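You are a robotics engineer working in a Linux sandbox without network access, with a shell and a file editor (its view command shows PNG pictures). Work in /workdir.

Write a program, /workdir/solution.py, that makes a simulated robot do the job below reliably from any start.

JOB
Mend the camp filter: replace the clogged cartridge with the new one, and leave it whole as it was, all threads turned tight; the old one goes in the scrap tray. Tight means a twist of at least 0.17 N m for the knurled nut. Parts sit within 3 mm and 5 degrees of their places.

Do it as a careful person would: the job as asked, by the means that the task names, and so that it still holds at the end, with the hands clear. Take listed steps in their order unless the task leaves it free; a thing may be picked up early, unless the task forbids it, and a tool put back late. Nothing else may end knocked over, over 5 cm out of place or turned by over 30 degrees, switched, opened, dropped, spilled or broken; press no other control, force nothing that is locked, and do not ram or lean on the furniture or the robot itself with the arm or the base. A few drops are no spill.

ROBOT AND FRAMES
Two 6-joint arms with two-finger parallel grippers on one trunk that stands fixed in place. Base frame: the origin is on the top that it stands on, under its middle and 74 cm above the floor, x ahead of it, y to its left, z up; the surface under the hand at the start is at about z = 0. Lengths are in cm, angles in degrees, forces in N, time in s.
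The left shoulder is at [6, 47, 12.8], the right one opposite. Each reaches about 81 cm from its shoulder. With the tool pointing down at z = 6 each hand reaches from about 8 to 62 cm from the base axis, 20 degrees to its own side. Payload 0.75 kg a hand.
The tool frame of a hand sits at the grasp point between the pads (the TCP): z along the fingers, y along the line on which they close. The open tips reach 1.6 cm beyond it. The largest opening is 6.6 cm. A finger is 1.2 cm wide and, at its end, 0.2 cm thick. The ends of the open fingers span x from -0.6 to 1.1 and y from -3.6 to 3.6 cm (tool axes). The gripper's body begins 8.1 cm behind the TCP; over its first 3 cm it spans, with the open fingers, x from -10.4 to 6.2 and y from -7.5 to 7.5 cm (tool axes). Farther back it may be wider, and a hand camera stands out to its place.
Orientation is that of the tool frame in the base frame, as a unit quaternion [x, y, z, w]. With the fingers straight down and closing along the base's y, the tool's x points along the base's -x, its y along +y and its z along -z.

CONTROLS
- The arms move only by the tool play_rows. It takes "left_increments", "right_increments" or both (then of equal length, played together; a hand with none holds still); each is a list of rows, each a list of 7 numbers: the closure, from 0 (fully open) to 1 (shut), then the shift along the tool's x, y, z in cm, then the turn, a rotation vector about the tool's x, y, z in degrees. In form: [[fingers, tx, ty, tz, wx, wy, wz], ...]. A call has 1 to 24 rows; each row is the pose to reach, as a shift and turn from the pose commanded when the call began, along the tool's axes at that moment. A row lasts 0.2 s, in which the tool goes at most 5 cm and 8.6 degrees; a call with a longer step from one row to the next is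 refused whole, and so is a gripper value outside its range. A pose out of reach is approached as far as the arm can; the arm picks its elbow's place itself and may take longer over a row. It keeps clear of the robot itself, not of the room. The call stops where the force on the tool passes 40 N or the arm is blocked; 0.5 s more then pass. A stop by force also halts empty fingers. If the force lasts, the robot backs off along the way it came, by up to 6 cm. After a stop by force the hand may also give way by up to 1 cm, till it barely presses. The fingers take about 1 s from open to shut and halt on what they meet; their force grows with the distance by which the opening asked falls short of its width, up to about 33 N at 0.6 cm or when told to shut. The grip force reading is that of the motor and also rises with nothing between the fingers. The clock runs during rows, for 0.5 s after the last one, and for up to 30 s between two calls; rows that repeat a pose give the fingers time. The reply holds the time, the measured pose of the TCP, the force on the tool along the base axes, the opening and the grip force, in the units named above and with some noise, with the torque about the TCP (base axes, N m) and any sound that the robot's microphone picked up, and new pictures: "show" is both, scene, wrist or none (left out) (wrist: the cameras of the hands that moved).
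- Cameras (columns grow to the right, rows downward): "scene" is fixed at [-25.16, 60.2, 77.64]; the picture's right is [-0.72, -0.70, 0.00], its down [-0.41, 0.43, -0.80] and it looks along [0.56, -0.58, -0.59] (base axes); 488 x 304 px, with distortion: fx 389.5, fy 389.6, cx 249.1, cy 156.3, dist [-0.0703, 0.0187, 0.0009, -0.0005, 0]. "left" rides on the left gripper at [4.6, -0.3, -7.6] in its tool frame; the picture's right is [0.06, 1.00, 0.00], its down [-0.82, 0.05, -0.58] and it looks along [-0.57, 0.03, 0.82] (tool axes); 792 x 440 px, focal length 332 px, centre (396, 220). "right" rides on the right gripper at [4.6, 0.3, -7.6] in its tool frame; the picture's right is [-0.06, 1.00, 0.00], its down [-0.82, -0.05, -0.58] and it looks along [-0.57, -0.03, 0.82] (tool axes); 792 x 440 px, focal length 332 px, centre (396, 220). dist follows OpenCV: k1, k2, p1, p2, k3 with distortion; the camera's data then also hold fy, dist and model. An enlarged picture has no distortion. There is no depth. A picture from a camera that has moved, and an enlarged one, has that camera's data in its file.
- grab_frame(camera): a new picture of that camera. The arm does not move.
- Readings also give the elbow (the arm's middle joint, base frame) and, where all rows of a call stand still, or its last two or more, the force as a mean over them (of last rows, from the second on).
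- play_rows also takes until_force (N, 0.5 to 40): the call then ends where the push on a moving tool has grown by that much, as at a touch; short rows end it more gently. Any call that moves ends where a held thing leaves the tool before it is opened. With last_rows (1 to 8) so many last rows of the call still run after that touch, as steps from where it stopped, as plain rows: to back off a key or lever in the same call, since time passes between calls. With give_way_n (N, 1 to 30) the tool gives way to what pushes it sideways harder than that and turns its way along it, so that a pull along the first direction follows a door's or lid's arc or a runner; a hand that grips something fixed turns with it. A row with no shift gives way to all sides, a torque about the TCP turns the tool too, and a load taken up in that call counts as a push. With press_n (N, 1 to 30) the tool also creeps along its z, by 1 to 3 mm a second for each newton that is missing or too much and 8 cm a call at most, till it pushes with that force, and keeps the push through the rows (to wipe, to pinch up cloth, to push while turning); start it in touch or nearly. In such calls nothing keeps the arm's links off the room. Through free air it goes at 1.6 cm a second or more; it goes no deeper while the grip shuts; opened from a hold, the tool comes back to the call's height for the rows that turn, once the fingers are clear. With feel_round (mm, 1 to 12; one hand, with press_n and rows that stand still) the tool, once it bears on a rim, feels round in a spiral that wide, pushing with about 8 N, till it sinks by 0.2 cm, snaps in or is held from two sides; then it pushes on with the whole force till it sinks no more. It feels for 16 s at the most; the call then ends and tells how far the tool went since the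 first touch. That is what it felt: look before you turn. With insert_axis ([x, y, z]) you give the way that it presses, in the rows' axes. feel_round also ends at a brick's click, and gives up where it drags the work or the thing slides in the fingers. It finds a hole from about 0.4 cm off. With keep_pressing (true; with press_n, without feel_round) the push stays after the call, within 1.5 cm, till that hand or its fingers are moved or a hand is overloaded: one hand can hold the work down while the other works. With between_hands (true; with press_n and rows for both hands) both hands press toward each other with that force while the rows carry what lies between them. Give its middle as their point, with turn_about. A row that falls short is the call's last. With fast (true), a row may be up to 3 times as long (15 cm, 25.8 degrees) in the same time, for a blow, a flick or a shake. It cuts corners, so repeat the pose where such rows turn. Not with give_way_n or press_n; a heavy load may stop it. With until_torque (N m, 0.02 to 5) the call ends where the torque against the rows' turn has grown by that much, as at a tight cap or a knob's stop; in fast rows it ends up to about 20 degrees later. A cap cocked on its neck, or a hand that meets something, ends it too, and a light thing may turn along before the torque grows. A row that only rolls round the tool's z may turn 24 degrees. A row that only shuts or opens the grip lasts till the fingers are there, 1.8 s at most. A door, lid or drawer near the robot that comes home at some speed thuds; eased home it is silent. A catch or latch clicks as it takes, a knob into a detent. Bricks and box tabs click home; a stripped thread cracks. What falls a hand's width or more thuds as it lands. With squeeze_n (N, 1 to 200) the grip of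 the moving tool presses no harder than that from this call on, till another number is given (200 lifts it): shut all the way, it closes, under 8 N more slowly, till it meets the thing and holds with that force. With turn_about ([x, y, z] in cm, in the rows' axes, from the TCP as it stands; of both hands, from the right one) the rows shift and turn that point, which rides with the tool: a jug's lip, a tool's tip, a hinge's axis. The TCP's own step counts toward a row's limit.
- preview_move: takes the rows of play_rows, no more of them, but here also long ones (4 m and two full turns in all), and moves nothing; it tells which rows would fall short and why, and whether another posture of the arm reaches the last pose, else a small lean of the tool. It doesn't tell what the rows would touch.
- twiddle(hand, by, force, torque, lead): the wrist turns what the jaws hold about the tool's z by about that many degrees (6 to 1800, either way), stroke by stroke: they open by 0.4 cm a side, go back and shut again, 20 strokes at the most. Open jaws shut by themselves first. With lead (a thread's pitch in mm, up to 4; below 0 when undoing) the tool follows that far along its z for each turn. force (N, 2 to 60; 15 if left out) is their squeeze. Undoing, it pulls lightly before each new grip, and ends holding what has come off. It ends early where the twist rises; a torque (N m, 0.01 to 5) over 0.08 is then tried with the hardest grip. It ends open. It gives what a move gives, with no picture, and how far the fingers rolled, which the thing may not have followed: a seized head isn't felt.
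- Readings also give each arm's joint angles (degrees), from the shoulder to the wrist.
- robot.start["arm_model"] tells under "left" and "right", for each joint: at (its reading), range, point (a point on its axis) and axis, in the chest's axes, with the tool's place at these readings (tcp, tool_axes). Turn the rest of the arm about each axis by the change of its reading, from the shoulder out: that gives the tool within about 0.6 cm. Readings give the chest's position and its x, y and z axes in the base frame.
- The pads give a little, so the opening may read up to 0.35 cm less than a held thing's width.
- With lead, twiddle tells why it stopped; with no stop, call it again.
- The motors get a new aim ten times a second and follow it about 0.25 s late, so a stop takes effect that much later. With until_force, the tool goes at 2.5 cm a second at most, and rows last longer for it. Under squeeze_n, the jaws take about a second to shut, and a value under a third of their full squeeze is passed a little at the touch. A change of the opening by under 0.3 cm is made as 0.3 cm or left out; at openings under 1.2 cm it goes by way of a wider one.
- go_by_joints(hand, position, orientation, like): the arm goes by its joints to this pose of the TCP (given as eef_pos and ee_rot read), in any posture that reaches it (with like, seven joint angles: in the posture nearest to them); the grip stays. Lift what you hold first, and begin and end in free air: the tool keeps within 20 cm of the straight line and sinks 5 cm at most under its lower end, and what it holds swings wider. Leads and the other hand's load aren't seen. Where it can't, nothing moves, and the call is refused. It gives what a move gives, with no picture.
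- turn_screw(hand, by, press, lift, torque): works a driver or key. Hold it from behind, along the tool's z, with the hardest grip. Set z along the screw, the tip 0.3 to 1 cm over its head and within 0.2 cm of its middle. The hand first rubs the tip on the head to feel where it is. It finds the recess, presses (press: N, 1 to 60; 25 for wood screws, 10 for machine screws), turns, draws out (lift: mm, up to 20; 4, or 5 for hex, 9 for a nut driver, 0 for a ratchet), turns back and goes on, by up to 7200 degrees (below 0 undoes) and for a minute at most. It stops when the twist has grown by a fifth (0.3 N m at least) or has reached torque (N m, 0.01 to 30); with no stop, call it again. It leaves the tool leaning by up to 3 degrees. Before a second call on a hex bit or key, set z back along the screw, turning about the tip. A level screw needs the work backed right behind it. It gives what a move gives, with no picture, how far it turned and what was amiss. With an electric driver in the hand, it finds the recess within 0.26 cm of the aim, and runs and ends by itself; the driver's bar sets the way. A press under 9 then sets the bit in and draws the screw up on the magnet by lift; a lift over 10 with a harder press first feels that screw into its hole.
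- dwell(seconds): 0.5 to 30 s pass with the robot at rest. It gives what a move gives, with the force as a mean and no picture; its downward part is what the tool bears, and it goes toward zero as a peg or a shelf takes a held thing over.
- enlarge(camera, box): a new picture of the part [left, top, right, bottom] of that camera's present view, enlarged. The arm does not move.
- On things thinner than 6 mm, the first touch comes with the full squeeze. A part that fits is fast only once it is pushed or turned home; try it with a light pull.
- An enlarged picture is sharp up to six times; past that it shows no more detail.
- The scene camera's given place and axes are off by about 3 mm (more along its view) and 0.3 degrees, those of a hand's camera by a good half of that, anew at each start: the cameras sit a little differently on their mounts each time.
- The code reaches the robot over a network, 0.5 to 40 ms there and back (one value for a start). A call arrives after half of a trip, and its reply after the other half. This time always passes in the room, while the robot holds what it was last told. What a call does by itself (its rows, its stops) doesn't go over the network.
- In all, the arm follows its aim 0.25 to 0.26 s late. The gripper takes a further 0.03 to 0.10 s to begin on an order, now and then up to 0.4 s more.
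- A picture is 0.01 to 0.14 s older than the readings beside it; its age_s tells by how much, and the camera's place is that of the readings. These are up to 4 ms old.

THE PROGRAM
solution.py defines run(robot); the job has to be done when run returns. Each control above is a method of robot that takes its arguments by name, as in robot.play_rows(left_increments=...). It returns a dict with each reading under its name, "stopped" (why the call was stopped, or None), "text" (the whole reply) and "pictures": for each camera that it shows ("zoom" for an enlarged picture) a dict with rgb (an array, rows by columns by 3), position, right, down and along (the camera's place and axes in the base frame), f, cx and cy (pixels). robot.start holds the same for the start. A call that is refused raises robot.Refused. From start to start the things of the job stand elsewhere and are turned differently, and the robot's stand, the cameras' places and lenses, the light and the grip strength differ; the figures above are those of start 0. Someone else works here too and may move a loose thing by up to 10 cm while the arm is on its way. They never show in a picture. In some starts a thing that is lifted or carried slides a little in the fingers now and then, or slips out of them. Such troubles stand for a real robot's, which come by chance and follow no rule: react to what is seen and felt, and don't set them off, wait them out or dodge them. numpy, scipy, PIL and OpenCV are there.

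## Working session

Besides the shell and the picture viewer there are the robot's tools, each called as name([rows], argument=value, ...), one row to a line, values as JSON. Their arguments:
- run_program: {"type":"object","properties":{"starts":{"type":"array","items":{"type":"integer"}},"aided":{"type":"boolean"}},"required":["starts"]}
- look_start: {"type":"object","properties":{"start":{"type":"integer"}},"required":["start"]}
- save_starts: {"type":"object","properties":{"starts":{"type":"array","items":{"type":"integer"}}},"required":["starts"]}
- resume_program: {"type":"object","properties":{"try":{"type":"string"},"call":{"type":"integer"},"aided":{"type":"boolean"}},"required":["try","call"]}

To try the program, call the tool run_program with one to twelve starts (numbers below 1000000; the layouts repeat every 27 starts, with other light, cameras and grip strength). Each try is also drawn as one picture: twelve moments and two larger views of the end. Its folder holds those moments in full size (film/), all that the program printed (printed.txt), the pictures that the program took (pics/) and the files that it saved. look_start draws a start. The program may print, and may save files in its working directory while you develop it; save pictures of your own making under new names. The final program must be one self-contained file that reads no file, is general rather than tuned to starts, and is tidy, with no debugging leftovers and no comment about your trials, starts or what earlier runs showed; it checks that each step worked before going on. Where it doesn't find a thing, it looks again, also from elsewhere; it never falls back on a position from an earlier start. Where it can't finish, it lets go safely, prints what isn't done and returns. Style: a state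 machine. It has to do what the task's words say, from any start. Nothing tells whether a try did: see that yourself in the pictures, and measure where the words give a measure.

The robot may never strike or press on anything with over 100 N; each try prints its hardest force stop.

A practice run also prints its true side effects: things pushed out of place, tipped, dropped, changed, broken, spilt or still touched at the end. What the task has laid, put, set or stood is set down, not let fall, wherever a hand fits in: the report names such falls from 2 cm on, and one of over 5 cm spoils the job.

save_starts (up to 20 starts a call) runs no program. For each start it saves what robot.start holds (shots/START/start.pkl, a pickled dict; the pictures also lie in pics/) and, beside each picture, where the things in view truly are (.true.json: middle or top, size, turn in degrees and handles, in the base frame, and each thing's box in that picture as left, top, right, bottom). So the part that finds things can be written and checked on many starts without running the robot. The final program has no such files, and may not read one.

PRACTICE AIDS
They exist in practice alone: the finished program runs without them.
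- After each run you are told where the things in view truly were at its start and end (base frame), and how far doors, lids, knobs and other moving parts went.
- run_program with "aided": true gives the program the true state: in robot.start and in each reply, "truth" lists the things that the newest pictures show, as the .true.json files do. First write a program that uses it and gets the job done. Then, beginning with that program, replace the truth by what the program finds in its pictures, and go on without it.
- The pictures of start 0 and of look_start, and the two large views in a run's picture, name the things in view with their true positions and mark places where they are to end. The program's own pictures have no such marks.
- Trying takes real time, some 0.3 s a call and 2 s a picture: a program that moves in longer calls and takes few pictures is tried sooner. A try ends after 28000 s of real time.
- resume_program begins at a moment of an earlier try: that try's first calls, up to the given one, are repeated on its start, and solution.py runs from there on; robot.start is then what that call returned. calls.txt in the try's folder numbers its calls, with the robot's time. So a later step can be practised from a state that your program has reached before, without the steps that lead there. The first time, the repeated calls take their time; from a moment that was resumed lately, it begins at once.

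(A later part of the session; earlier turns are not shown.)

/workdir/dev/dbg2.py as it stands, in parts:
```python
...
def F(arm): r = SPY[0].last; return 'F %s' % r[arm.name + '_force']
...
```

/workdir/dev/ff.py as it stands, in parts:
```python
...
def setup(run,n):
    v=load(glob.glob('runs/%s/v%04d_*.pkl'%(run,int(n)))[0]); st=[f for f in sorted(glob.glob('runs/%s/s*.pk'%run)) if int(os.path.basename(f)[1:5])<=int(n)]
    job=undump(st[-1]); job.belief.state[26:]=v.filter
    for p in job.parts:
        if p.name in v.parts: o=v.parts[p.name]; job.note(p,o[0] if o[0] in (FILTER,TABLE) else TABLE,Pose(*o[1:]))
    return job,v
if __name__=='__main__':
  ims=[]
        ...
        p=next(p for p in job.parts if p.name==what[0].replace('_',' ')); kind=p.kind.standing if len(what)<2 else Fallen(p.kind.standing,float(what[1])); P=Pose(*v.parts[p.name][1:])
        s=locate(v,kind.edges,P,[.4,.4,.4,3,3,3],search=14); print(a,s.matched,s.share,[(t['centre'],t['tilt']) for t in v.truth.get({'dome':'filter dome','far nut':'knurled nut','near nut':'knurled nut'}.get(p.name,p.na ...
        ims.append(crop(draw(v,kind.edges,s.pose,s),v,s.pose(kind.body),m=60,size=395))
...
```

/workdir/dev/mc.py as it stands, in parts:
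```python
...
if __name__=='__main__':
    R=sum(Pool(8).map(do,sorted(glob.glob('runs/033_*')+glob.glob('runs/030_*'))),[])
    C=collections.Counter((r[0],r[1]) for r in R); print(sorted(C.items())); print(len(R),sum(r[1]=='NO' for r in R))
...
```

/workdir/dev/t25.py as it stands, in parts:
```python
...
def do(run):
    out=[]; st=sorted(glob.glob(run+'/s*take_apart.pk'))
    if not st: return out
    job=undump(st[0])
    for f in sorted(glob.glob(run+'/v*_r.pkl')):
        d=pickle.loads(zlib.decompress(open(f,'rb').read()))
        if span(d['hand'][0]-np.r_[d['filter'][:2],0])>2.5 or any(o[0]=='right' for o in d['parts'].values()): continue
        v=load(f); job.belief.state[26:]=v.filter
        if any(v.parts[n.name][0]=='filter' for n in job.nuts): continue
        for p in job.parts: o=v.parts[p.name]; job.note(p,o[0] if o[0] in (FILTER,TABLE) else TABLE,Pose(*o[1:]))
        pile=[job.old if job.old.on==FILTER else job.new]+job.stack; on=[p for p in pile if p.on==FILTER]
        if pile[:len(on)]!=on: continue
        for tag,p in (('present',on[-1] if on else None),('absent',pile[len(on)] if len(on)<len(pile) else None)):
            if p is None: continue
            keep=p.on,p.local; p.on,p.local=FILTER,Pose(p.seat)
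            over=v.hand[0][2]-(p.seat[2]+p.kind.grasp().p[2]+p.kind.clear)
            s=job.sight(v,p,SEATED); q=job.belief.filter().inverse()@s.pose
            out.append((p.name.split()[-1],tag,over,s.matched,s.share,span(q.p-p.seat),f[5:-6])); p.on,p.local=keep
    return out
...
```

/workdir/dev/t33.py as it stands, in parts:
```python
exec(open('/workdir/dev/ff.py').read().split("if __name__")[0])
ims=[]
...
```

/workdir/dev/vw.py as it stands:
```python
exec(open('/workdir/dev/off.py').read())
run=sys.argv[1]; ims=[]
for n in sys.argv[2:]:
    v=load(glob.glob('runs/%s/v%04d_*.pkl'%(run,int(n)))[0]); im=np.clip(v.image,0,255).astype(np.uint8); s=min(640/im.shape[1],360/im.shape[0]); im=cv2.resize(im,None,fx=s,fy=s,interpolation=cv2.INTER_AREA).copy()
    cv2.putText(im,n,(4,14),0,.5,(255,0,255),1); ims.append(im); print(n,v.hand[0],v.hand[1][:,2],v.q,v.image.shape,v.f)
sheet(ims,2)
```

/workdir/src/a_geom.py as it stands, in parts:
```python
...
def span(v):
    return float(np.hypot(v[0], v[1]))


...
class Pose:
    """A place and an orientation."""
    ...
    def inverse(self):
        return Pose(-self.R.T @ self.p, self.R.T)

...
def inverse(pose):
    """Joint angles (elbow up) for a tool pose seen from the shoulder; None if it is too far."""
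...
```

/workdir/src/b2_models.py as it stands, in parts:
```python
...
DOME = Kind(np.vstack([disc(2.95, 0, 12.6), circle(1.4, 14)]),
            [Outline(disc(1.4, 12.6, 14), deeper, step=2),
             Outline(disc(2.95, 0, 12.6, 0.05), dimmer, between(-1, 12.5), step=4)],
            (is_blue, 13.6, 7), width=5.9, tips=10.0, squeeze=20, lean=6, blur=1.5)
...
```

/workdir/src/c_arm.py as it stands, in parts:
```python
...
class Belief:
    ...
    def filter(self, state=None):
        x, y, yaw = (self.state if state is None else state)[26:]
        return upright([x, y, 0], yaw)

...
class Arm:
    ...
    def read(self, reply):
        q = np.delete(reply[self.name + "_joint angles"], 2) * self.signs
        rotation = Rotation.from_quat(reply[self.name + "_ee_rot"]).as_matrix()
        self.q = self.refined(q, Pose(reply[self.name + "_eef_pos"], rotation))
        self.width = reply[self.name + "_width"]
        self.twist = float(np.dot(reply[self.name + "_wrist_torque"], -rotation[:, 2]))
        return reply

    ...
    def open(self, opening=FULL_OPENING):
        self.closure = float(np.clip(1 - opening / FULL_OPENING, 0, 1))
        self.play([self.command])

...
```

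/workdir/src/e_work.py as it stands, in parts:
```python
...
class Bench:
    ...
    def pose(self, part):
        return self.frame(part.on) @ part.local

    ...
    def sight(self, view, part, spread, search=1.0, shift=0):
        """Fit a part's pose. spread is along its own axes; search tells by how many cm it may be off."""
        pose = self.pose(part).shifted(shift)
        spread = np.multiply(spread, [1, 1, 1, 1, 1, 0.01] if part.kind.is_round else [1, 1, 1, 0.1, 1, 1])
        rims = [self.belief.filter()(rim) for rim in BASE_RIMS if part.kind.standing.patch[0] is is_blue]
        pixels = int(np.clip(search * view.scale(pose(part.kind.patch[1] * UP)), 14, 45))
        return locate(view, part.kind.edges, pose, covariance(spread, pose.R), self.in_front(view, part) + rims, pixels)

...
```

View /workdir/pics/m.png

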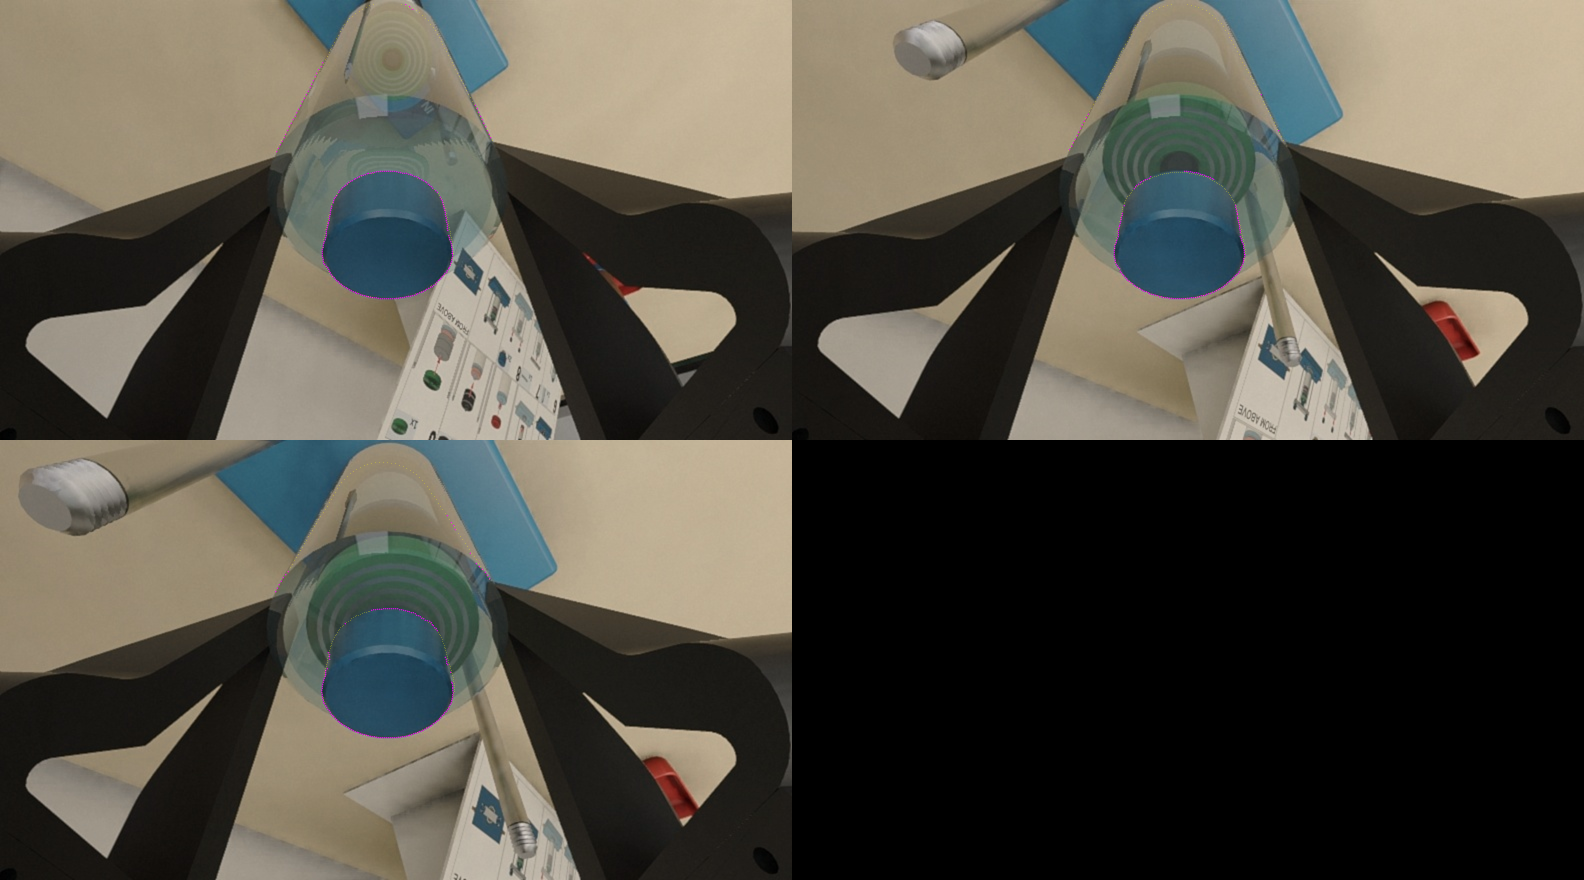

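```bash
cd /workdir; cat > dev/t34.py <<'E'
exec(open('/workdir/dev/ff.py').read().split("if __name__")[0])
from multiprocessing import Pool
def do(run):
    out=[]
    for f in sorted(glob.glob(run+'/v*_r.pkl')):
        d=pickle.loads(zlib.decompress(open(f,'rb').read()))
        if d['parts'].get('dome',[0])[0]!='right': continue
        P=Pose(*d['parts']['dome'][1:])
        if P.tilt>8: continue
        job,v=setup(run[5:],os.path.basename(f)[1:5]); dome=next(p for p in job.parts if p.name=='dome'); dome.kind=DOME; F=job.belief.filter()
        s=job.sight(v,dome,[0.4,0.4,0.4,3,3,3],0.5); q=F.inverse()(P.p); T=v.truth.get('filter dome',[{}])[0].get('tilt',-1)
        e=(s.pose.axis-P.axis)@v.hand[1]*57.3
        out.append(('inside' if span(q)<1.5 and q[2]<13 else 'over' if span(q)<1.5 else 'free',e[0],e[1],T,s.share,f[5:-6]))
    return out
if __name__=='__main__':
    R=sum(Pool(8).map(do,sorted(glob.glob('runs/033_*')+glob.glob('runs/040_*'))),[])
    for k in ('free','over','inside'):
        r=[x for x in R if x[0]==k]; a=np.array([x[1:5] for x in r]); print(k,len(r),'>1.5:',(np.hypot(a[:,0],a[:,1])>1.5).sum()); print(np.percentile(a,[0,5,50,95,100],axis=0).T)
        print([(round(x[1],1),round(x[2],1),x[3],x[5]) for x in r if np.hypot(x[1],x[2])>1.5])
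E
python3 dev/t34.py | sed 's/np.float64//g'; python3 dev/vw.py 040_start104 77 79 90 92
```

```text
free 75 >1.5: 1
[[-2.18 -0.16  0.18  0.4   0.51]
 [-0.98 -0.68  0.01  0.37  0.59]
 [ 0.    0.    0.    1.3   4.  ]
 [ 0.72  0.84  0.94  0.97  0.98]]
[((-2.2), (-0.8), 2, '040_start101/v0579')]
over 71 >1.5: 0
[[-0.08  0.2   0.54  1.03  1.18]
 [-1.08 -0.58 -0.08  0.47  0.57]
 [ 0.    0.    0.    1.    1.  ]
 [ 0.74  0.78  0.84  0.9   0.93]]
[]
inside 48 >1.5: 12
[[-0.39 -0.22  0.75  2.54  2.8 ]
 [-1.07 -0.99 -0.17  0.73  1.01]
 [ 0.    0.    1.    1.    1.  ]
 [ 0.64  0.66  0.8   0.89  0.93]]
[((1.5), (-0.2), 0, '033_start15/v0533'), ((2.6), (0.0), 1, '033_start15/v0554'), ((1.7), (-1.0), 1, '033_start7/v0535'), ((2.1), (-1.0), 1, '040_start100/v0557'), ((2.0), (0.9), 0, '040_start101/v0548'), ((2.8), (-0.6), 1, '040_start101/v0567'), ((2.4), (0.7), 1, '040_start101/v0648'), ((1.9), (1.0), 0, '040_start101/v0712'), ((2.3), (-0.4), 1, '040_start101/v0731'), ((2.8), (0.8), 1, '040_start101/v0810'), ((2.0), (-0.2), 1, '040_start102/v0531'), ((1.6), (-0.3), 0, '040_start106/v0550')]
77 [ 14.27 -25.95  24.26] [ 0.  0. -1.] [ 67.08 -25.75 112.98   2.7   93.81  -5.43] (440, 792, 3) 790.0
79 [ 17.53 -16.49  23.98] [ 0.  0. -1.] [67.82 -6.86 96.16  2.66 91.86 -4.82] (440, 792, 3) 332.2
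90 [ 20.44 -14.47  25.93] [ 0.03  0.08 -1.  ] [64.53 -4.07 89.46  2.76 91.16 -5.62] (440, 792, 3) 332.2
92 [ 17.79 -16.59  24.23] [ 0.    0.01 -1.  ] [67.29 -7.14 96.01  2.72 91.84 -5.  ] (440, 792, 3) 332.2
```

View /workdir/pics/m.png

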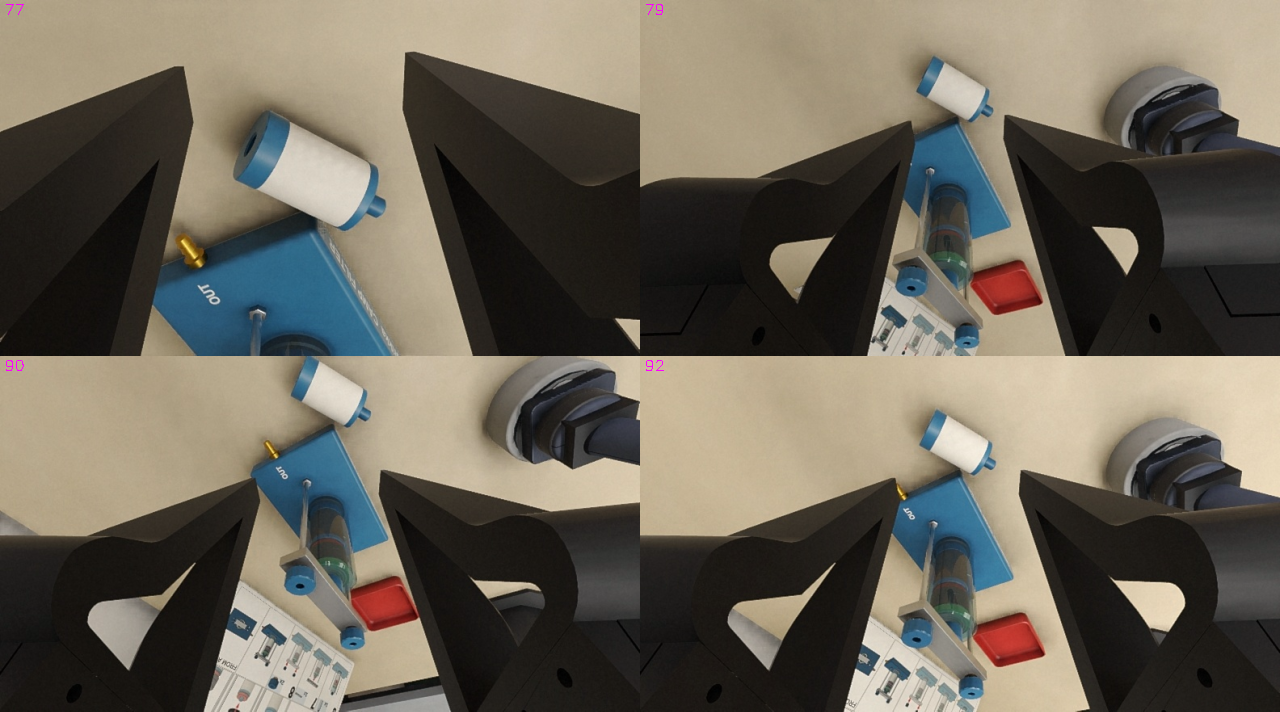

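```bash
cd /workdir && wc -l src/*.py && cat src/a_geom.py src/b_vision.py
```

```text
  165 src/a_geom.py
  178 src/b2_models.py
  363 src/b_vision.py
  345 src/c_arm.py
   90 src/d_room.py
  546 src/e_work.py
  362 src/f_job.py
 2049 total
"""Mend the camp filter.

The arm on the far side from the scrap tray takes the filter apart, parks the parts on the table and puts them back on
round the new cartridge; the other arm stands the clogged one in the tray. Everything is measured with the hands'
cameras, by fitting the things' outlines to edges; the same fits keep track of what the arms' readings are off by.
"""
from collections import namedtuple

import cv2
import numpy as np
from scipy.spatial.transform import Rotation

UP = np.array([0.0, 0.0, 1.0])


class Trouble(Exception):
    """A step did not work out."""


# ---------------------------------------------------------------- geometry (cm, degrees)

def turn(rotvec):
    return cv2.Rodrigues(np.radians(np.asarray(rotvec, float)))[0]


def rotvec(R):
    return Rotation.from_matrix(R).as_rotvec(degrees=True)


def about_y(angle):
    c, s = np.cos(np.radians(angle)), np.sin(np.radians(angle))
    return np.array([[c, 0, s], [0, 1, 0], [-s, 0, c]])


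def about_z(angle):
    c, s = np.cos(np.radians(angle)), np.sin(np.radians(angle))
    return np.array([[c, -s, 0], [s, c, 0], [0, 0, 1]])


def unit(v):
    return v / np.linalg.norm(v, axis=-1, keepdims=True)


def wrap(angle, period=360.0):
    return (angle + period / 2) % period - period / 2


def heading(v):
    return float(np.degrees(np.arctan2(v[1], v[0])))


def towards(angle):
    return about_z(angle)[:, 0]


def flat(v):
    return np.array([v[0], v[1], 0.0])


def span(v):
    return float(np.hypot(v[0], v[1]))


def angle_between(a, b):
    return float(np.degrees(np.arctan2(np.linalg.norm(np.cross(a, b)), a @ b)))


def swing(a, b):
    """The least rotation that takes direction a to direction b."""
    axis = np.cross(a, b)
    return turn(axis / (np.linalg.norm(axis) + 1e-12) * angle_between(a, b))


class Pose:
    """A place and an orientation."""

    def __init__(self, p=(0, 0, 0), R=np.eye(3)):
        self.p, self.R = np.array(p, float), np.array(R, float)

    def __matmul__(self, other):
        return Pose(self.p + self.R @ other.p, self.R @ other.R)

    def __call__(self, points):
        return np.asarray(points, float) @ self.R.T + self.p

    @property
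    def axis(self):
        return self.R[:, 2]

    @property
    def tilt(self):
        return angle_between(self.axis, UP)

    @property
    def yaw(self):
        return heading(self.R[:, 0])

    def inverse(self):
        return Pose(-self.R.T @ self.p, self.R.T)

    def shifted(self, by):
        return Pose(self.p + by, self.R)

    def raised(self, by):
        return self.shifted(UP * by)

    def nudged(self, x):
        """Shifted by x[:3] and turned about its own origin by x[3:], both along the world's axes."""
        return Pose(self.p + x[:3], turn(x[3:]) @ self.R)

    def to(self, other):
        """The nudge that leads to the other pose."""
        return np.r_[other.p - self.p, rotvec(other.R @ self.R.T)]


def covariance(spread, R):
    """The covariance of a nudge whose standard deviations are given along and about these axes."""
    axes = np.kron(np.eye(2), R) * spread
    return axes @ axes.T


def upright(point, yaw=0.0):
    return Pose(point, about_z(yaw))


def pointing_down(yaw, lean=0.0):
    """Tool axes with the hand's camera looking towards yaw, and the fingers leaning that way."""
    return about_z(yaw) @ about_y(180 - lean)


# ---------------------------------------------------------------- arm kinematics

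UPPER_ARM = np.array([5.955, 0.0, 30.0])
FOREARM, HAND = 30.0, 19.97
JOINT_LOW = np.array([-170, -100, 28, -170, -100, -172])
JOINT_HIGH = np.array([170, 67, 152, 170, 122, 172])


def forward(q):
    """Tool pose seen from the shoulder, and its Jacobian (cm and degrees per degree)."""
    R, point = np.eye(3), np.zeros(3)
    axes, points = [], []
    links = (0 * UP, UPPER_ARM, FOREARM * UP, 0 * UP, 0 * UP, HAND * UP)
    for angle, column, link in zip(q, (2, 1, 1, 2, 1, 2), links):
        axes.append(R[:, column])
        points.append(point)
        R = R @ (about_z(angle) if column == 2 else about_y(angle))
        point = point + R @ link
    axes = np.array(axes)
    return Pose(point, R), np.vstack([np.radians(np.cross(axes, point - np.array(points))).T, axes.T])


def inverse(pose):
    """Joint angles (elbow up) for a tool pose seen from the shoulder; None if it is too far."""
    wrist = pose.p - HAND * pose.axis
    upper, far = np.linalg.norm(UPPER_ARM), np.linalg.norm(wrist)
    if not 5 < far < upper + FOREARM:
        return None
    bend = np.degrees(np.arccos((far ** 2 - upper ** 2 - FOREARM ** 2) / (2 * upper * FOREARM)))
    inner = np.degrees(np.arccos((far ** 2 + upper ** 2 - FOREARM ** 2) / (2 * upper * far)))
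    kink = heading(UPPER_ARM[[2, 0]])
    q = [heading(wrist), heading([wrist[2], span(wrist)]) - inner - kink, bend + kink]
    M = (about_z(q[0]) @ about_y(q[1] + q[2])).T @ pose.R
    return np.array(q + [heading(M[:, 2]), heading([M[2, 2], span(M[:, 2])]), heading([-M[2, 0], M[2, 1]])])


# ---------------------------------------------------------------- pictures and edges

TABLE_COLOUR = np.array([180.0, 165.0, 138.0])


def table_gain(images):
    """The factors that give the table, which fills most of these pictures, its standard colour."""
    colours = np.vstack([image[::4, ::4].reshape(-1, 3) for image in images])
    colours = colours[colours.sum(1) > 0.6 * np.percentile(colours.sum(1), 90)]
    hues = np.c_[blueness(colours), redness(colours)]
    usual = np.median(hues[hues[:, 0] < np.percentile(hues[:, 0], 70)], axis=0)
    return TABLE_COLOUR / np.median(colours[np.abs(hues - usual).max(1) < 0.015], axis=0)


class View:
    """A picture with the best known pose of its camera."""

    def __init__(self, picture, gain=1.0):
        self.image = (np.asarray(picture["rgb"]) * gain).astype(np.float32)
        self.f = picture["f"]
        self.centre = np.array([picture["cx"], picture["cy"]]) - 0.5
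        axes = np.array([picture["right"], picture["down"], picture["along"]]).T
        self.camera = Pose(picture["position"], Rotation.from_matrix(axes).as_matrix())
        self.hidden = np.zeros(self.image.shape[:2], np.uint8)

    def project(self, points):
        d = (np.asarray(points, float) - self.camera.p) @ self.camera.R
        return self.centre + self.f * d[..., :2] / np.maximum(d[..., 2:], 0.5)

    def depth(self, points):
        return (points - self.camera.p) @ self.camera.axis

    def scale(self, point):
        """Pixels to the cm at a point."""
        return self.f / max(self.depth(point), 3)

    def on_level(self, pixels, z):
        """Where the rays through these pixels meet the level z."""
        q = (np.asarray(pixels, float) - self.centre) / self.f
        rays = np.concatenate([q, np.ones_like(q[..., :1])], -1) @ self.camera.R.T
        return self.camera.p + rays * (z - self.camera.p[2]) / np.minimum(rays[..., 2:], -1e-3)

    def colours(self, pixels):
        pixels = pixels.astype(np.float32)
        return cv2.remap(self.image, pixels[..., 0], pixels[..., 1], cv2.INTER_LINEAR, borderValue=(np.nan,) * 3)

    def cover(self, clouds, margin=3):
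        """The mask of what is hidden, with the outlines of these point clouds added."""
        mask = self.hidden.copy()
        for cloud in clouds:
            cloud = cloud[self.depth(cloud) > 0.5]
            if len(cloud) > 2:
                hull = cv2.convexHull(np.round(self.project(cloud)).astype(np.int32))
                cv2.fillConvexPoly(mask, hull, 1)
                cv2.polylines(mask, [hull], True, 1, 2 * margin + 1)
        return mask

    def patches(self, test, z, blockers=()):
        """The patches of one colour, laid on the level z: (pose along the long side, area) of each."""
        mask = test(cv2.GaussianBlur(self.image, (0, 0), 1)) & (self.cover(blockers) == 0)
        mask = cv2.morphologyEx(mask.astype(np.uint8), cv2.MORPH_CLOSE, np.ones((5, 5), np.uint8))
        mask = cv2.morphologyEx(mask, cv2.MORPH_OPEN, np.ones((3, 3), np.uint8))
        for contour in cv2.findContours(mask, cv2.RETR_EXTERNAL, cv2.CHAIN_APPROX_SIMPLE)[0]:
            rim = cv2.convexHull(self.on_level(contour[:, 0], z)[:, :2].astype(np.float32))
            middle, (length, width), angle = cv2.minAreaRect(rim)
            pose = Pose([*middle, 0], about_z(angle + 90 * (width > length)))
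            if span(pose.p - self.camera.p) < 2.5 * (self.camera.p[2] - z):
                yield pose, cv2.contourArea(rim)

    @staticmethod
    def shows(pixels, mask):
        height, width = mask.shape
        u, v = np.moveaxis(np.round(pixels).astype(int), -1, 0)
        within = (u > 3) & (u < width - 4) & (v > 3) & (v < height - 4)
        return within & (mask[np.clip(v, 0, height - 1), np.clip(u, 0, width - 1)] == 0)


def blueness(c):
    return (c[..., 2] - c[..., 0]) / (c.sum(-1) + 20)


def redness(c):
    return (c[..., 0] - c[..., 1]) / (c.sum(-1) + 20)


def greenness(c):
    return (c[..., 1] - np.maximum(c[..., 0], c[..., 2])) / (c.sum(-1) + 20)


def tint(c):
    return (c.max(-1) - c.min(-1)) / (c.sum(-1) + 20)


def is_blue(c):
    return blueness(c) > 0.1


def is_bluish(c):
    return blueness(c) > 0.04


def is_red(c):
    return redness(c) > 0.24


def is_green(c):
    return greenness(c) > 0.06


def is_grey(c):
    return (tint(c) < 0.066) & (c.sum(-1) > 0.4 * TABLE_COLOUR.sum())


def is_dark(c):
    return (tint(c) < 0.08) & (c.sum(-1) < 0.42 * TABLE_COLOUR.sum())


def is_table(c):
    hue = (np.abs(blueness(c) - blueness(TABLE_COLOUR)) < 0.03) & (np.abs(redness(c) - redness(TABLE_COLOUR)) < 0.02)
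    return hue & (c.sum(-1) > 0.55 * TABLE_COLOUR.sum())


# Edge tests: how well the colours on the two sides of an edge suit it.
# 1 or more is a clear edge; nan means that no edge could be seen against this background.

def darker(inside, outside):
    return np.log((outside.sum(-1) + 15) / (inside.sum(-1) + 15)) / 0.7


def dimmer(inside, outside):
    return 8 * darker(inside, outside)


def blacker(inside, outside):
    return np.where(inside.sum(-1) < 0.65 * TABLE_COLOUR.sum(), 1.5 * darker(inside, outside), 0)


def as_black(inside, outside):
    return np.where(is_dark(outside), np.nan, blacker(inside, outside))


def bluer(inside, outside):
    gain = (blueness(inside) - np.maximum(blueness(outside), -0.02)) / 0.12
    return np.where(blueness(inside) > 0.06, np.where(is_blue(outside), np.nan, gain), 0)


def deeper(inside, outside):
    gain = (blueness(inside) - blueness(outside)) / 0.09
    return np.where(blueness(inside) > 0.06, np.where(blueness(outside) > 0.16, np.nan, gain), 0)


def warmer(inside, outside):
    gain = np.log((inside[..., 0] + 10) / (outside[..., 0] + 10)) / 0.5 + (blueness(outside) - blueness(inside)) / 0.2
    return np.where(blueness(inside) < -0.015, gain, 0)


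def brassier(inside, outside):
    return np.where(blueness(inside) < -0.16, (blueness(outside) - blueness(inside)) / 0.12, 0)


def redder(inside, outside):
    return np.where(redness(inside) > 0.18, (redness(inside) - redness(outside)) / 0.16, 0)


def greener(inside, outside):
    return (greenness(inside) - np.maximum(greenness(outside), -0.01)) / 0.08


def differs(inside, outside):
    return np.abs(np.log((inside + 8) / (outside + 8))).max(-1) / 0.15


def plainer(inside, outside):
    greyer = (np.minimum(tint(outside), 0.1) - tint(inside)) / 0.04 * (inside.sum(-1) > 0.3 * TABLE_COLOUR.sum())
    return np.where(tint(inside) < 0.068, np.maximum(greyer, 0.7 * differs(inside, outside)), 0)


def shadier(inside, outside):
    return 4 * darker(inside, outside)


def reverse(test):
    return lambda inside, outside: test(outside, inside)


def find_edges(view, pixels, normals, reach, test):
    """Along each normal, the nearest step that passes the test; whether there is one; whether one should show."""
    steps = np.arange(-reach - 3, reach + 3.01, 0.5)
    profile = view.colours(pixels[:, None] + steps[None, :, None] * normals[:, None])
    at = [profile[:, k:k + len(steps) - 12] for k in range(13)]
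    score = test((at[1] + at[3] + at[4]) / 3, (at[8] + at[9] + at[11]) / 3)
    blind, score = np.isnan(score[:, score.shape[1] // 2]), np.nan_to_num(score, nan=-1)
    slope = np.nan_to_num(np.linalg.norm(at[4] - at[8], axis=-1))
    slope /= slope.max(1, keepdims=True) + 1e-6
    best = (np.minimum(score, 1) + 0.3 * slope - 0.3 * np.abs(steps[6:-6]) / reach).argmax(1)
    found = score[np.arange(len(pixels)), best] > 0.5
    offset = steps[6:-6][best]
    fine = np.arange(-2.5, 2.51, 0.5)
    for _ in range(2):
        profile = view.colours(pixels[:, None] + (offset[:, None] + fine)[..., None] * normals[:, None])
        step = profile[:, :2].mean(1) - profile[:, -2:].mean(1)
        slope = np.einsum("nsc,nc->ns", profile[:, :-1] - profile[:, 1:], step)
        slope = np.clip(slope - 0.3 * slope.max(1, keepdims=True), 0, None)
        offset = offset + np.nan_to_num(slope @ (fine[1:] - 0.25) / (slope.sum(1) + 1e-9))
    return pixels + offset[:, None] * normals, found, found | ~blind


def circle(radius, z, count=48, centre=(0, 0)):
    a = np.arange(count) * 2 * np.pi / count
    return np.c_[centre[0] + radius * np.cos(a), centre[1] + radius * np.sin(a), np.full(count, z)]


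def lathe(*profile):
    return np.vstack([circle(radius, z) for radius, z in profile])


def box(half_x, half_y, low, high):
    return np.array([[x, y, z] for x in (-half_x, half_x) for y in (-half_y, half_y) for z in (low, high)], float)


def rounded_box(half_x, half_y, low, high, radius):
    angles = np.radians(np.linspace(0, 90, 5))
    ball = np.array([[np.cos(e) * np.cos(a), np.cos(e) * np.sin(a), np.sin(e)] for e in angles for a in angles])
    corners = box(half_x - radius, half_y - radius, low + radius, high - radius)
    return np.vstack([c + radius * ball * np.sign(c - corners.mean(0)) for c in corners])


class Outline:
    """The silhouette of a convex cloud of points.

    keep picks the stretches that are to be used; under so many pixels a cm (detail) it is left out;
    nothing but the fingers can hide one that is on top.
    """

    def __init__(self, cloud, test, keep=None, step=3, detail=0, on_top=False):
        self.cloud, self.test, self.keep, self.step, self.detail, self.on_top = cloud, test, keep, step, detail, on_top

    def shifted(self, by):
        return Outline(self.cloud + by, self.test, self.keep, self.step, self.detail, self.on_top)

    def trace(self, view, pose):
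        """Points on the edge in the thing's own frame, and their outward normals in the picture."""
        world = pose(self.cloud)
        pixels, depth = view.project(world), np.maximum(view.depth(world), 0.5)
        a = cv2.convexHull(pixels.astype(np.float32), returnPoints=False).ravel()
        b = np.roll(a, -1)
        side = pixels[b] - pixels[a]
        length = np.linalg.norm(side, axis=1)
        run = np.r_[0, np.cumsum(length)]
        s = np.arange(0, run[-1] - 1e-3, max(self.step, run[-1] / 500))
        k = np.searchsorted(run, s, "right") - 1
        t = (s - run[k]) / length[k]
        t = (t * depth[a[k]] / (t * depth[a[k]] + (1 - t) * depth[b[k]]))[:, None]
        points = self.cloud[a[k]] * (1 - t) + self.cloud[b[k]] * t
        normals = side[k][:, ::-1] * [1, -1] / length[k, None]
        keep = np.full(len(points), view.f > self.detail * depth.mean())
        if self.keep:
            keep &= self.keep(points, pose.inverse()(view.camera.p))
        return points[keep], normals[keep]


class Line:
    """A straight edge from a to b; the outside is to the left of it in the picture."""

    def __init__(self, a, b, test, count=10):
        self.points, self.test, self.on_top = np.linspace(a, b, count), test, True

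    def trace(self, view, pose):
        ends = view.project(pose(self.points[[0, -1]]))
        return self.points, np.tile(unit(ends[1] - ends[0])[::-1] * [1, -1], (len(self.points), 1))


class Tipped:
    """An edge of a thing that lies in the pose rest."""

    def __init__(self, edge, rest):
        self.edge, self.rest, self.test, self.on_top = edge, rest, edge.test, False

    def trace(self, view, pose):
        points, normals = self.edge.trace(view, pose @ self.rest)
        return self.rest(points), normals


class Sighting:
    """The outcome of a fit: the pose, what the picture told about it, and how well the edges agreed."""

    def __init__(self, pose, information, matched, expected):
        self.pose, self.information, self.matched = pose, information, matched
        self.expected, self.share = expected, matched / max(expected, 1)
        self.sure = matched >= 20 and self.share > 0.45


def traced(view, edges, pose, mask):
    """For each edge, those of its points that are in sight, with their pixels and normals."""
    for edge in edges:
        points, normals = edge.trace(view, pose)
        pixels = view.project(pose(points))
        shown = view.shows(pixels, view.hidden if edge.on_top else mask)
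        if shown.any():
            yield edge, points[shown], pixels[shown], normals[shown]


def best_shift(view, edges, pose, mask, reach):
    """The shift in the picture at which most edges pass their tests."""
    steps = np.arange(-reach, reach + 1, max(1.5, reach / 24))
    shifts = np.stack(np.meshgrid(steps, steps), -1).reshape(-1, 2)
    total = -0.01 * np.linalg.norm(shifts, axis=1)
    gap = max(2.0, steps[1] - steps[0])
    for edge, _, pixels, normals in traced(view, edges, pose, mask):
        pixels, normals = pixels[::2], normals[::2]
        at = pixels[None] + shifts[:, None]
        score = edge.test(view.colours(at - gap * normals), view.colours(at + gap * normals))
        total = total + (np.clip(np.nan_to_num(score), 0, 1) * view.shows(at, view.hidden)).sum(1)
    return shifts[total.argmax()]


def best_lean(view, edges, pose, blockers, reach):
    """The pose, leant about its foot by up to so many degrees, at which most edges pass their tests."""
    steps = np.arange(-reach, reach + 0.01, 0.25)
    leans = np.stack(np.meshgrid(steps, steps, [0.0]), -1).reshape(-1, 3)
    total = -1.5 * np.linalg.norm(leans, axis=1)
    for edge, points, _, normals in traced(view, edges, pose, view.cover(blockers)):
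        at = view.project(pose(points) + np.cross(np.radians(leans)[:, None], pose(points) - pose.p))
        score = edge.test(view.colours(at - 2 * normals), view.colours(at + 2 * normals))
        total = total + (np.clip(np.nan_to_num(score), 0, 1) * view.shows(at, view.hidden)).sum(1)
    return pose.nudged(np.r_[0, 0, 0, leans[total.argmax()]])


def locate(view, edges, guess, spread, blockers=(), search=0, start=None, reaches=(6, 4, 2.5, 2)):
    """Fit a thing's pose to its edges.

    spread: the guess's standard deviations or its covariance; search: how many pixels off it may seem;
    start: the pose to begin with, if not the guess.
    """
    spread = np.asarray(spread, float)
    prior = np.linalg.inv(spread if spread.ndim == 2 else np.diag(spread ** 2))
    mask, pose = view.cover(blockers), start or guess
    x = guess.to(pose)
    shift = best_shift(view, edges, pose, mask, search) if search else np.zeros(2)
    for reach in reaches:
        rows = [(points, normals, *find_edges(view, pixels + shift, normals, reach, edge.test))
                for edge, points, pixels, normals in traced(view, edges, pose, mask)]
        shift = np.zeros(2)
        if not rows:
            return Sighting(guess, np.zeros((6, 6)), 0, 0)
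        points, normals, seen, found, due = (np.concatenate(column) for column in zip(*rows))
        points, normals, seen = points[found], normals[found], seen[found]
        noise = 0.3 * np.sqrt(max(len(points) / 15, 1))
        for width in (4 * reach, reach, reach / 3, reach / 4, reach / 4):
            world = pose(points)
            pixels = view.project(world)
            miss = ((pixels - seen) * normals).sum(1)
            across = np.c_[normals, -(normals * (pixels - view.centre)).sum(1) / view.f]
            pull = across @ view.camera.R.T * (view.f / view.depth(world))[:, None]
            J = np.c_[pull, np.radians(np.cross(world - pose.p, pull))]
            weight = 1 / (1 + (miss / width) ** 2) / noise ** 2
            information = J.T @ (J * weight[:, None])
            x = x - np.linalg.solve(information + prior, J.T @ (weight * miss) + prior @ x)
            pose = guess.nudged(x)
    close = np.abs(miss) < np.maximum(1.2, 0.05 * view.f / view.depth(world))
    return Sighting(pose, information, int(close.sum()), int(due.sum()))
```

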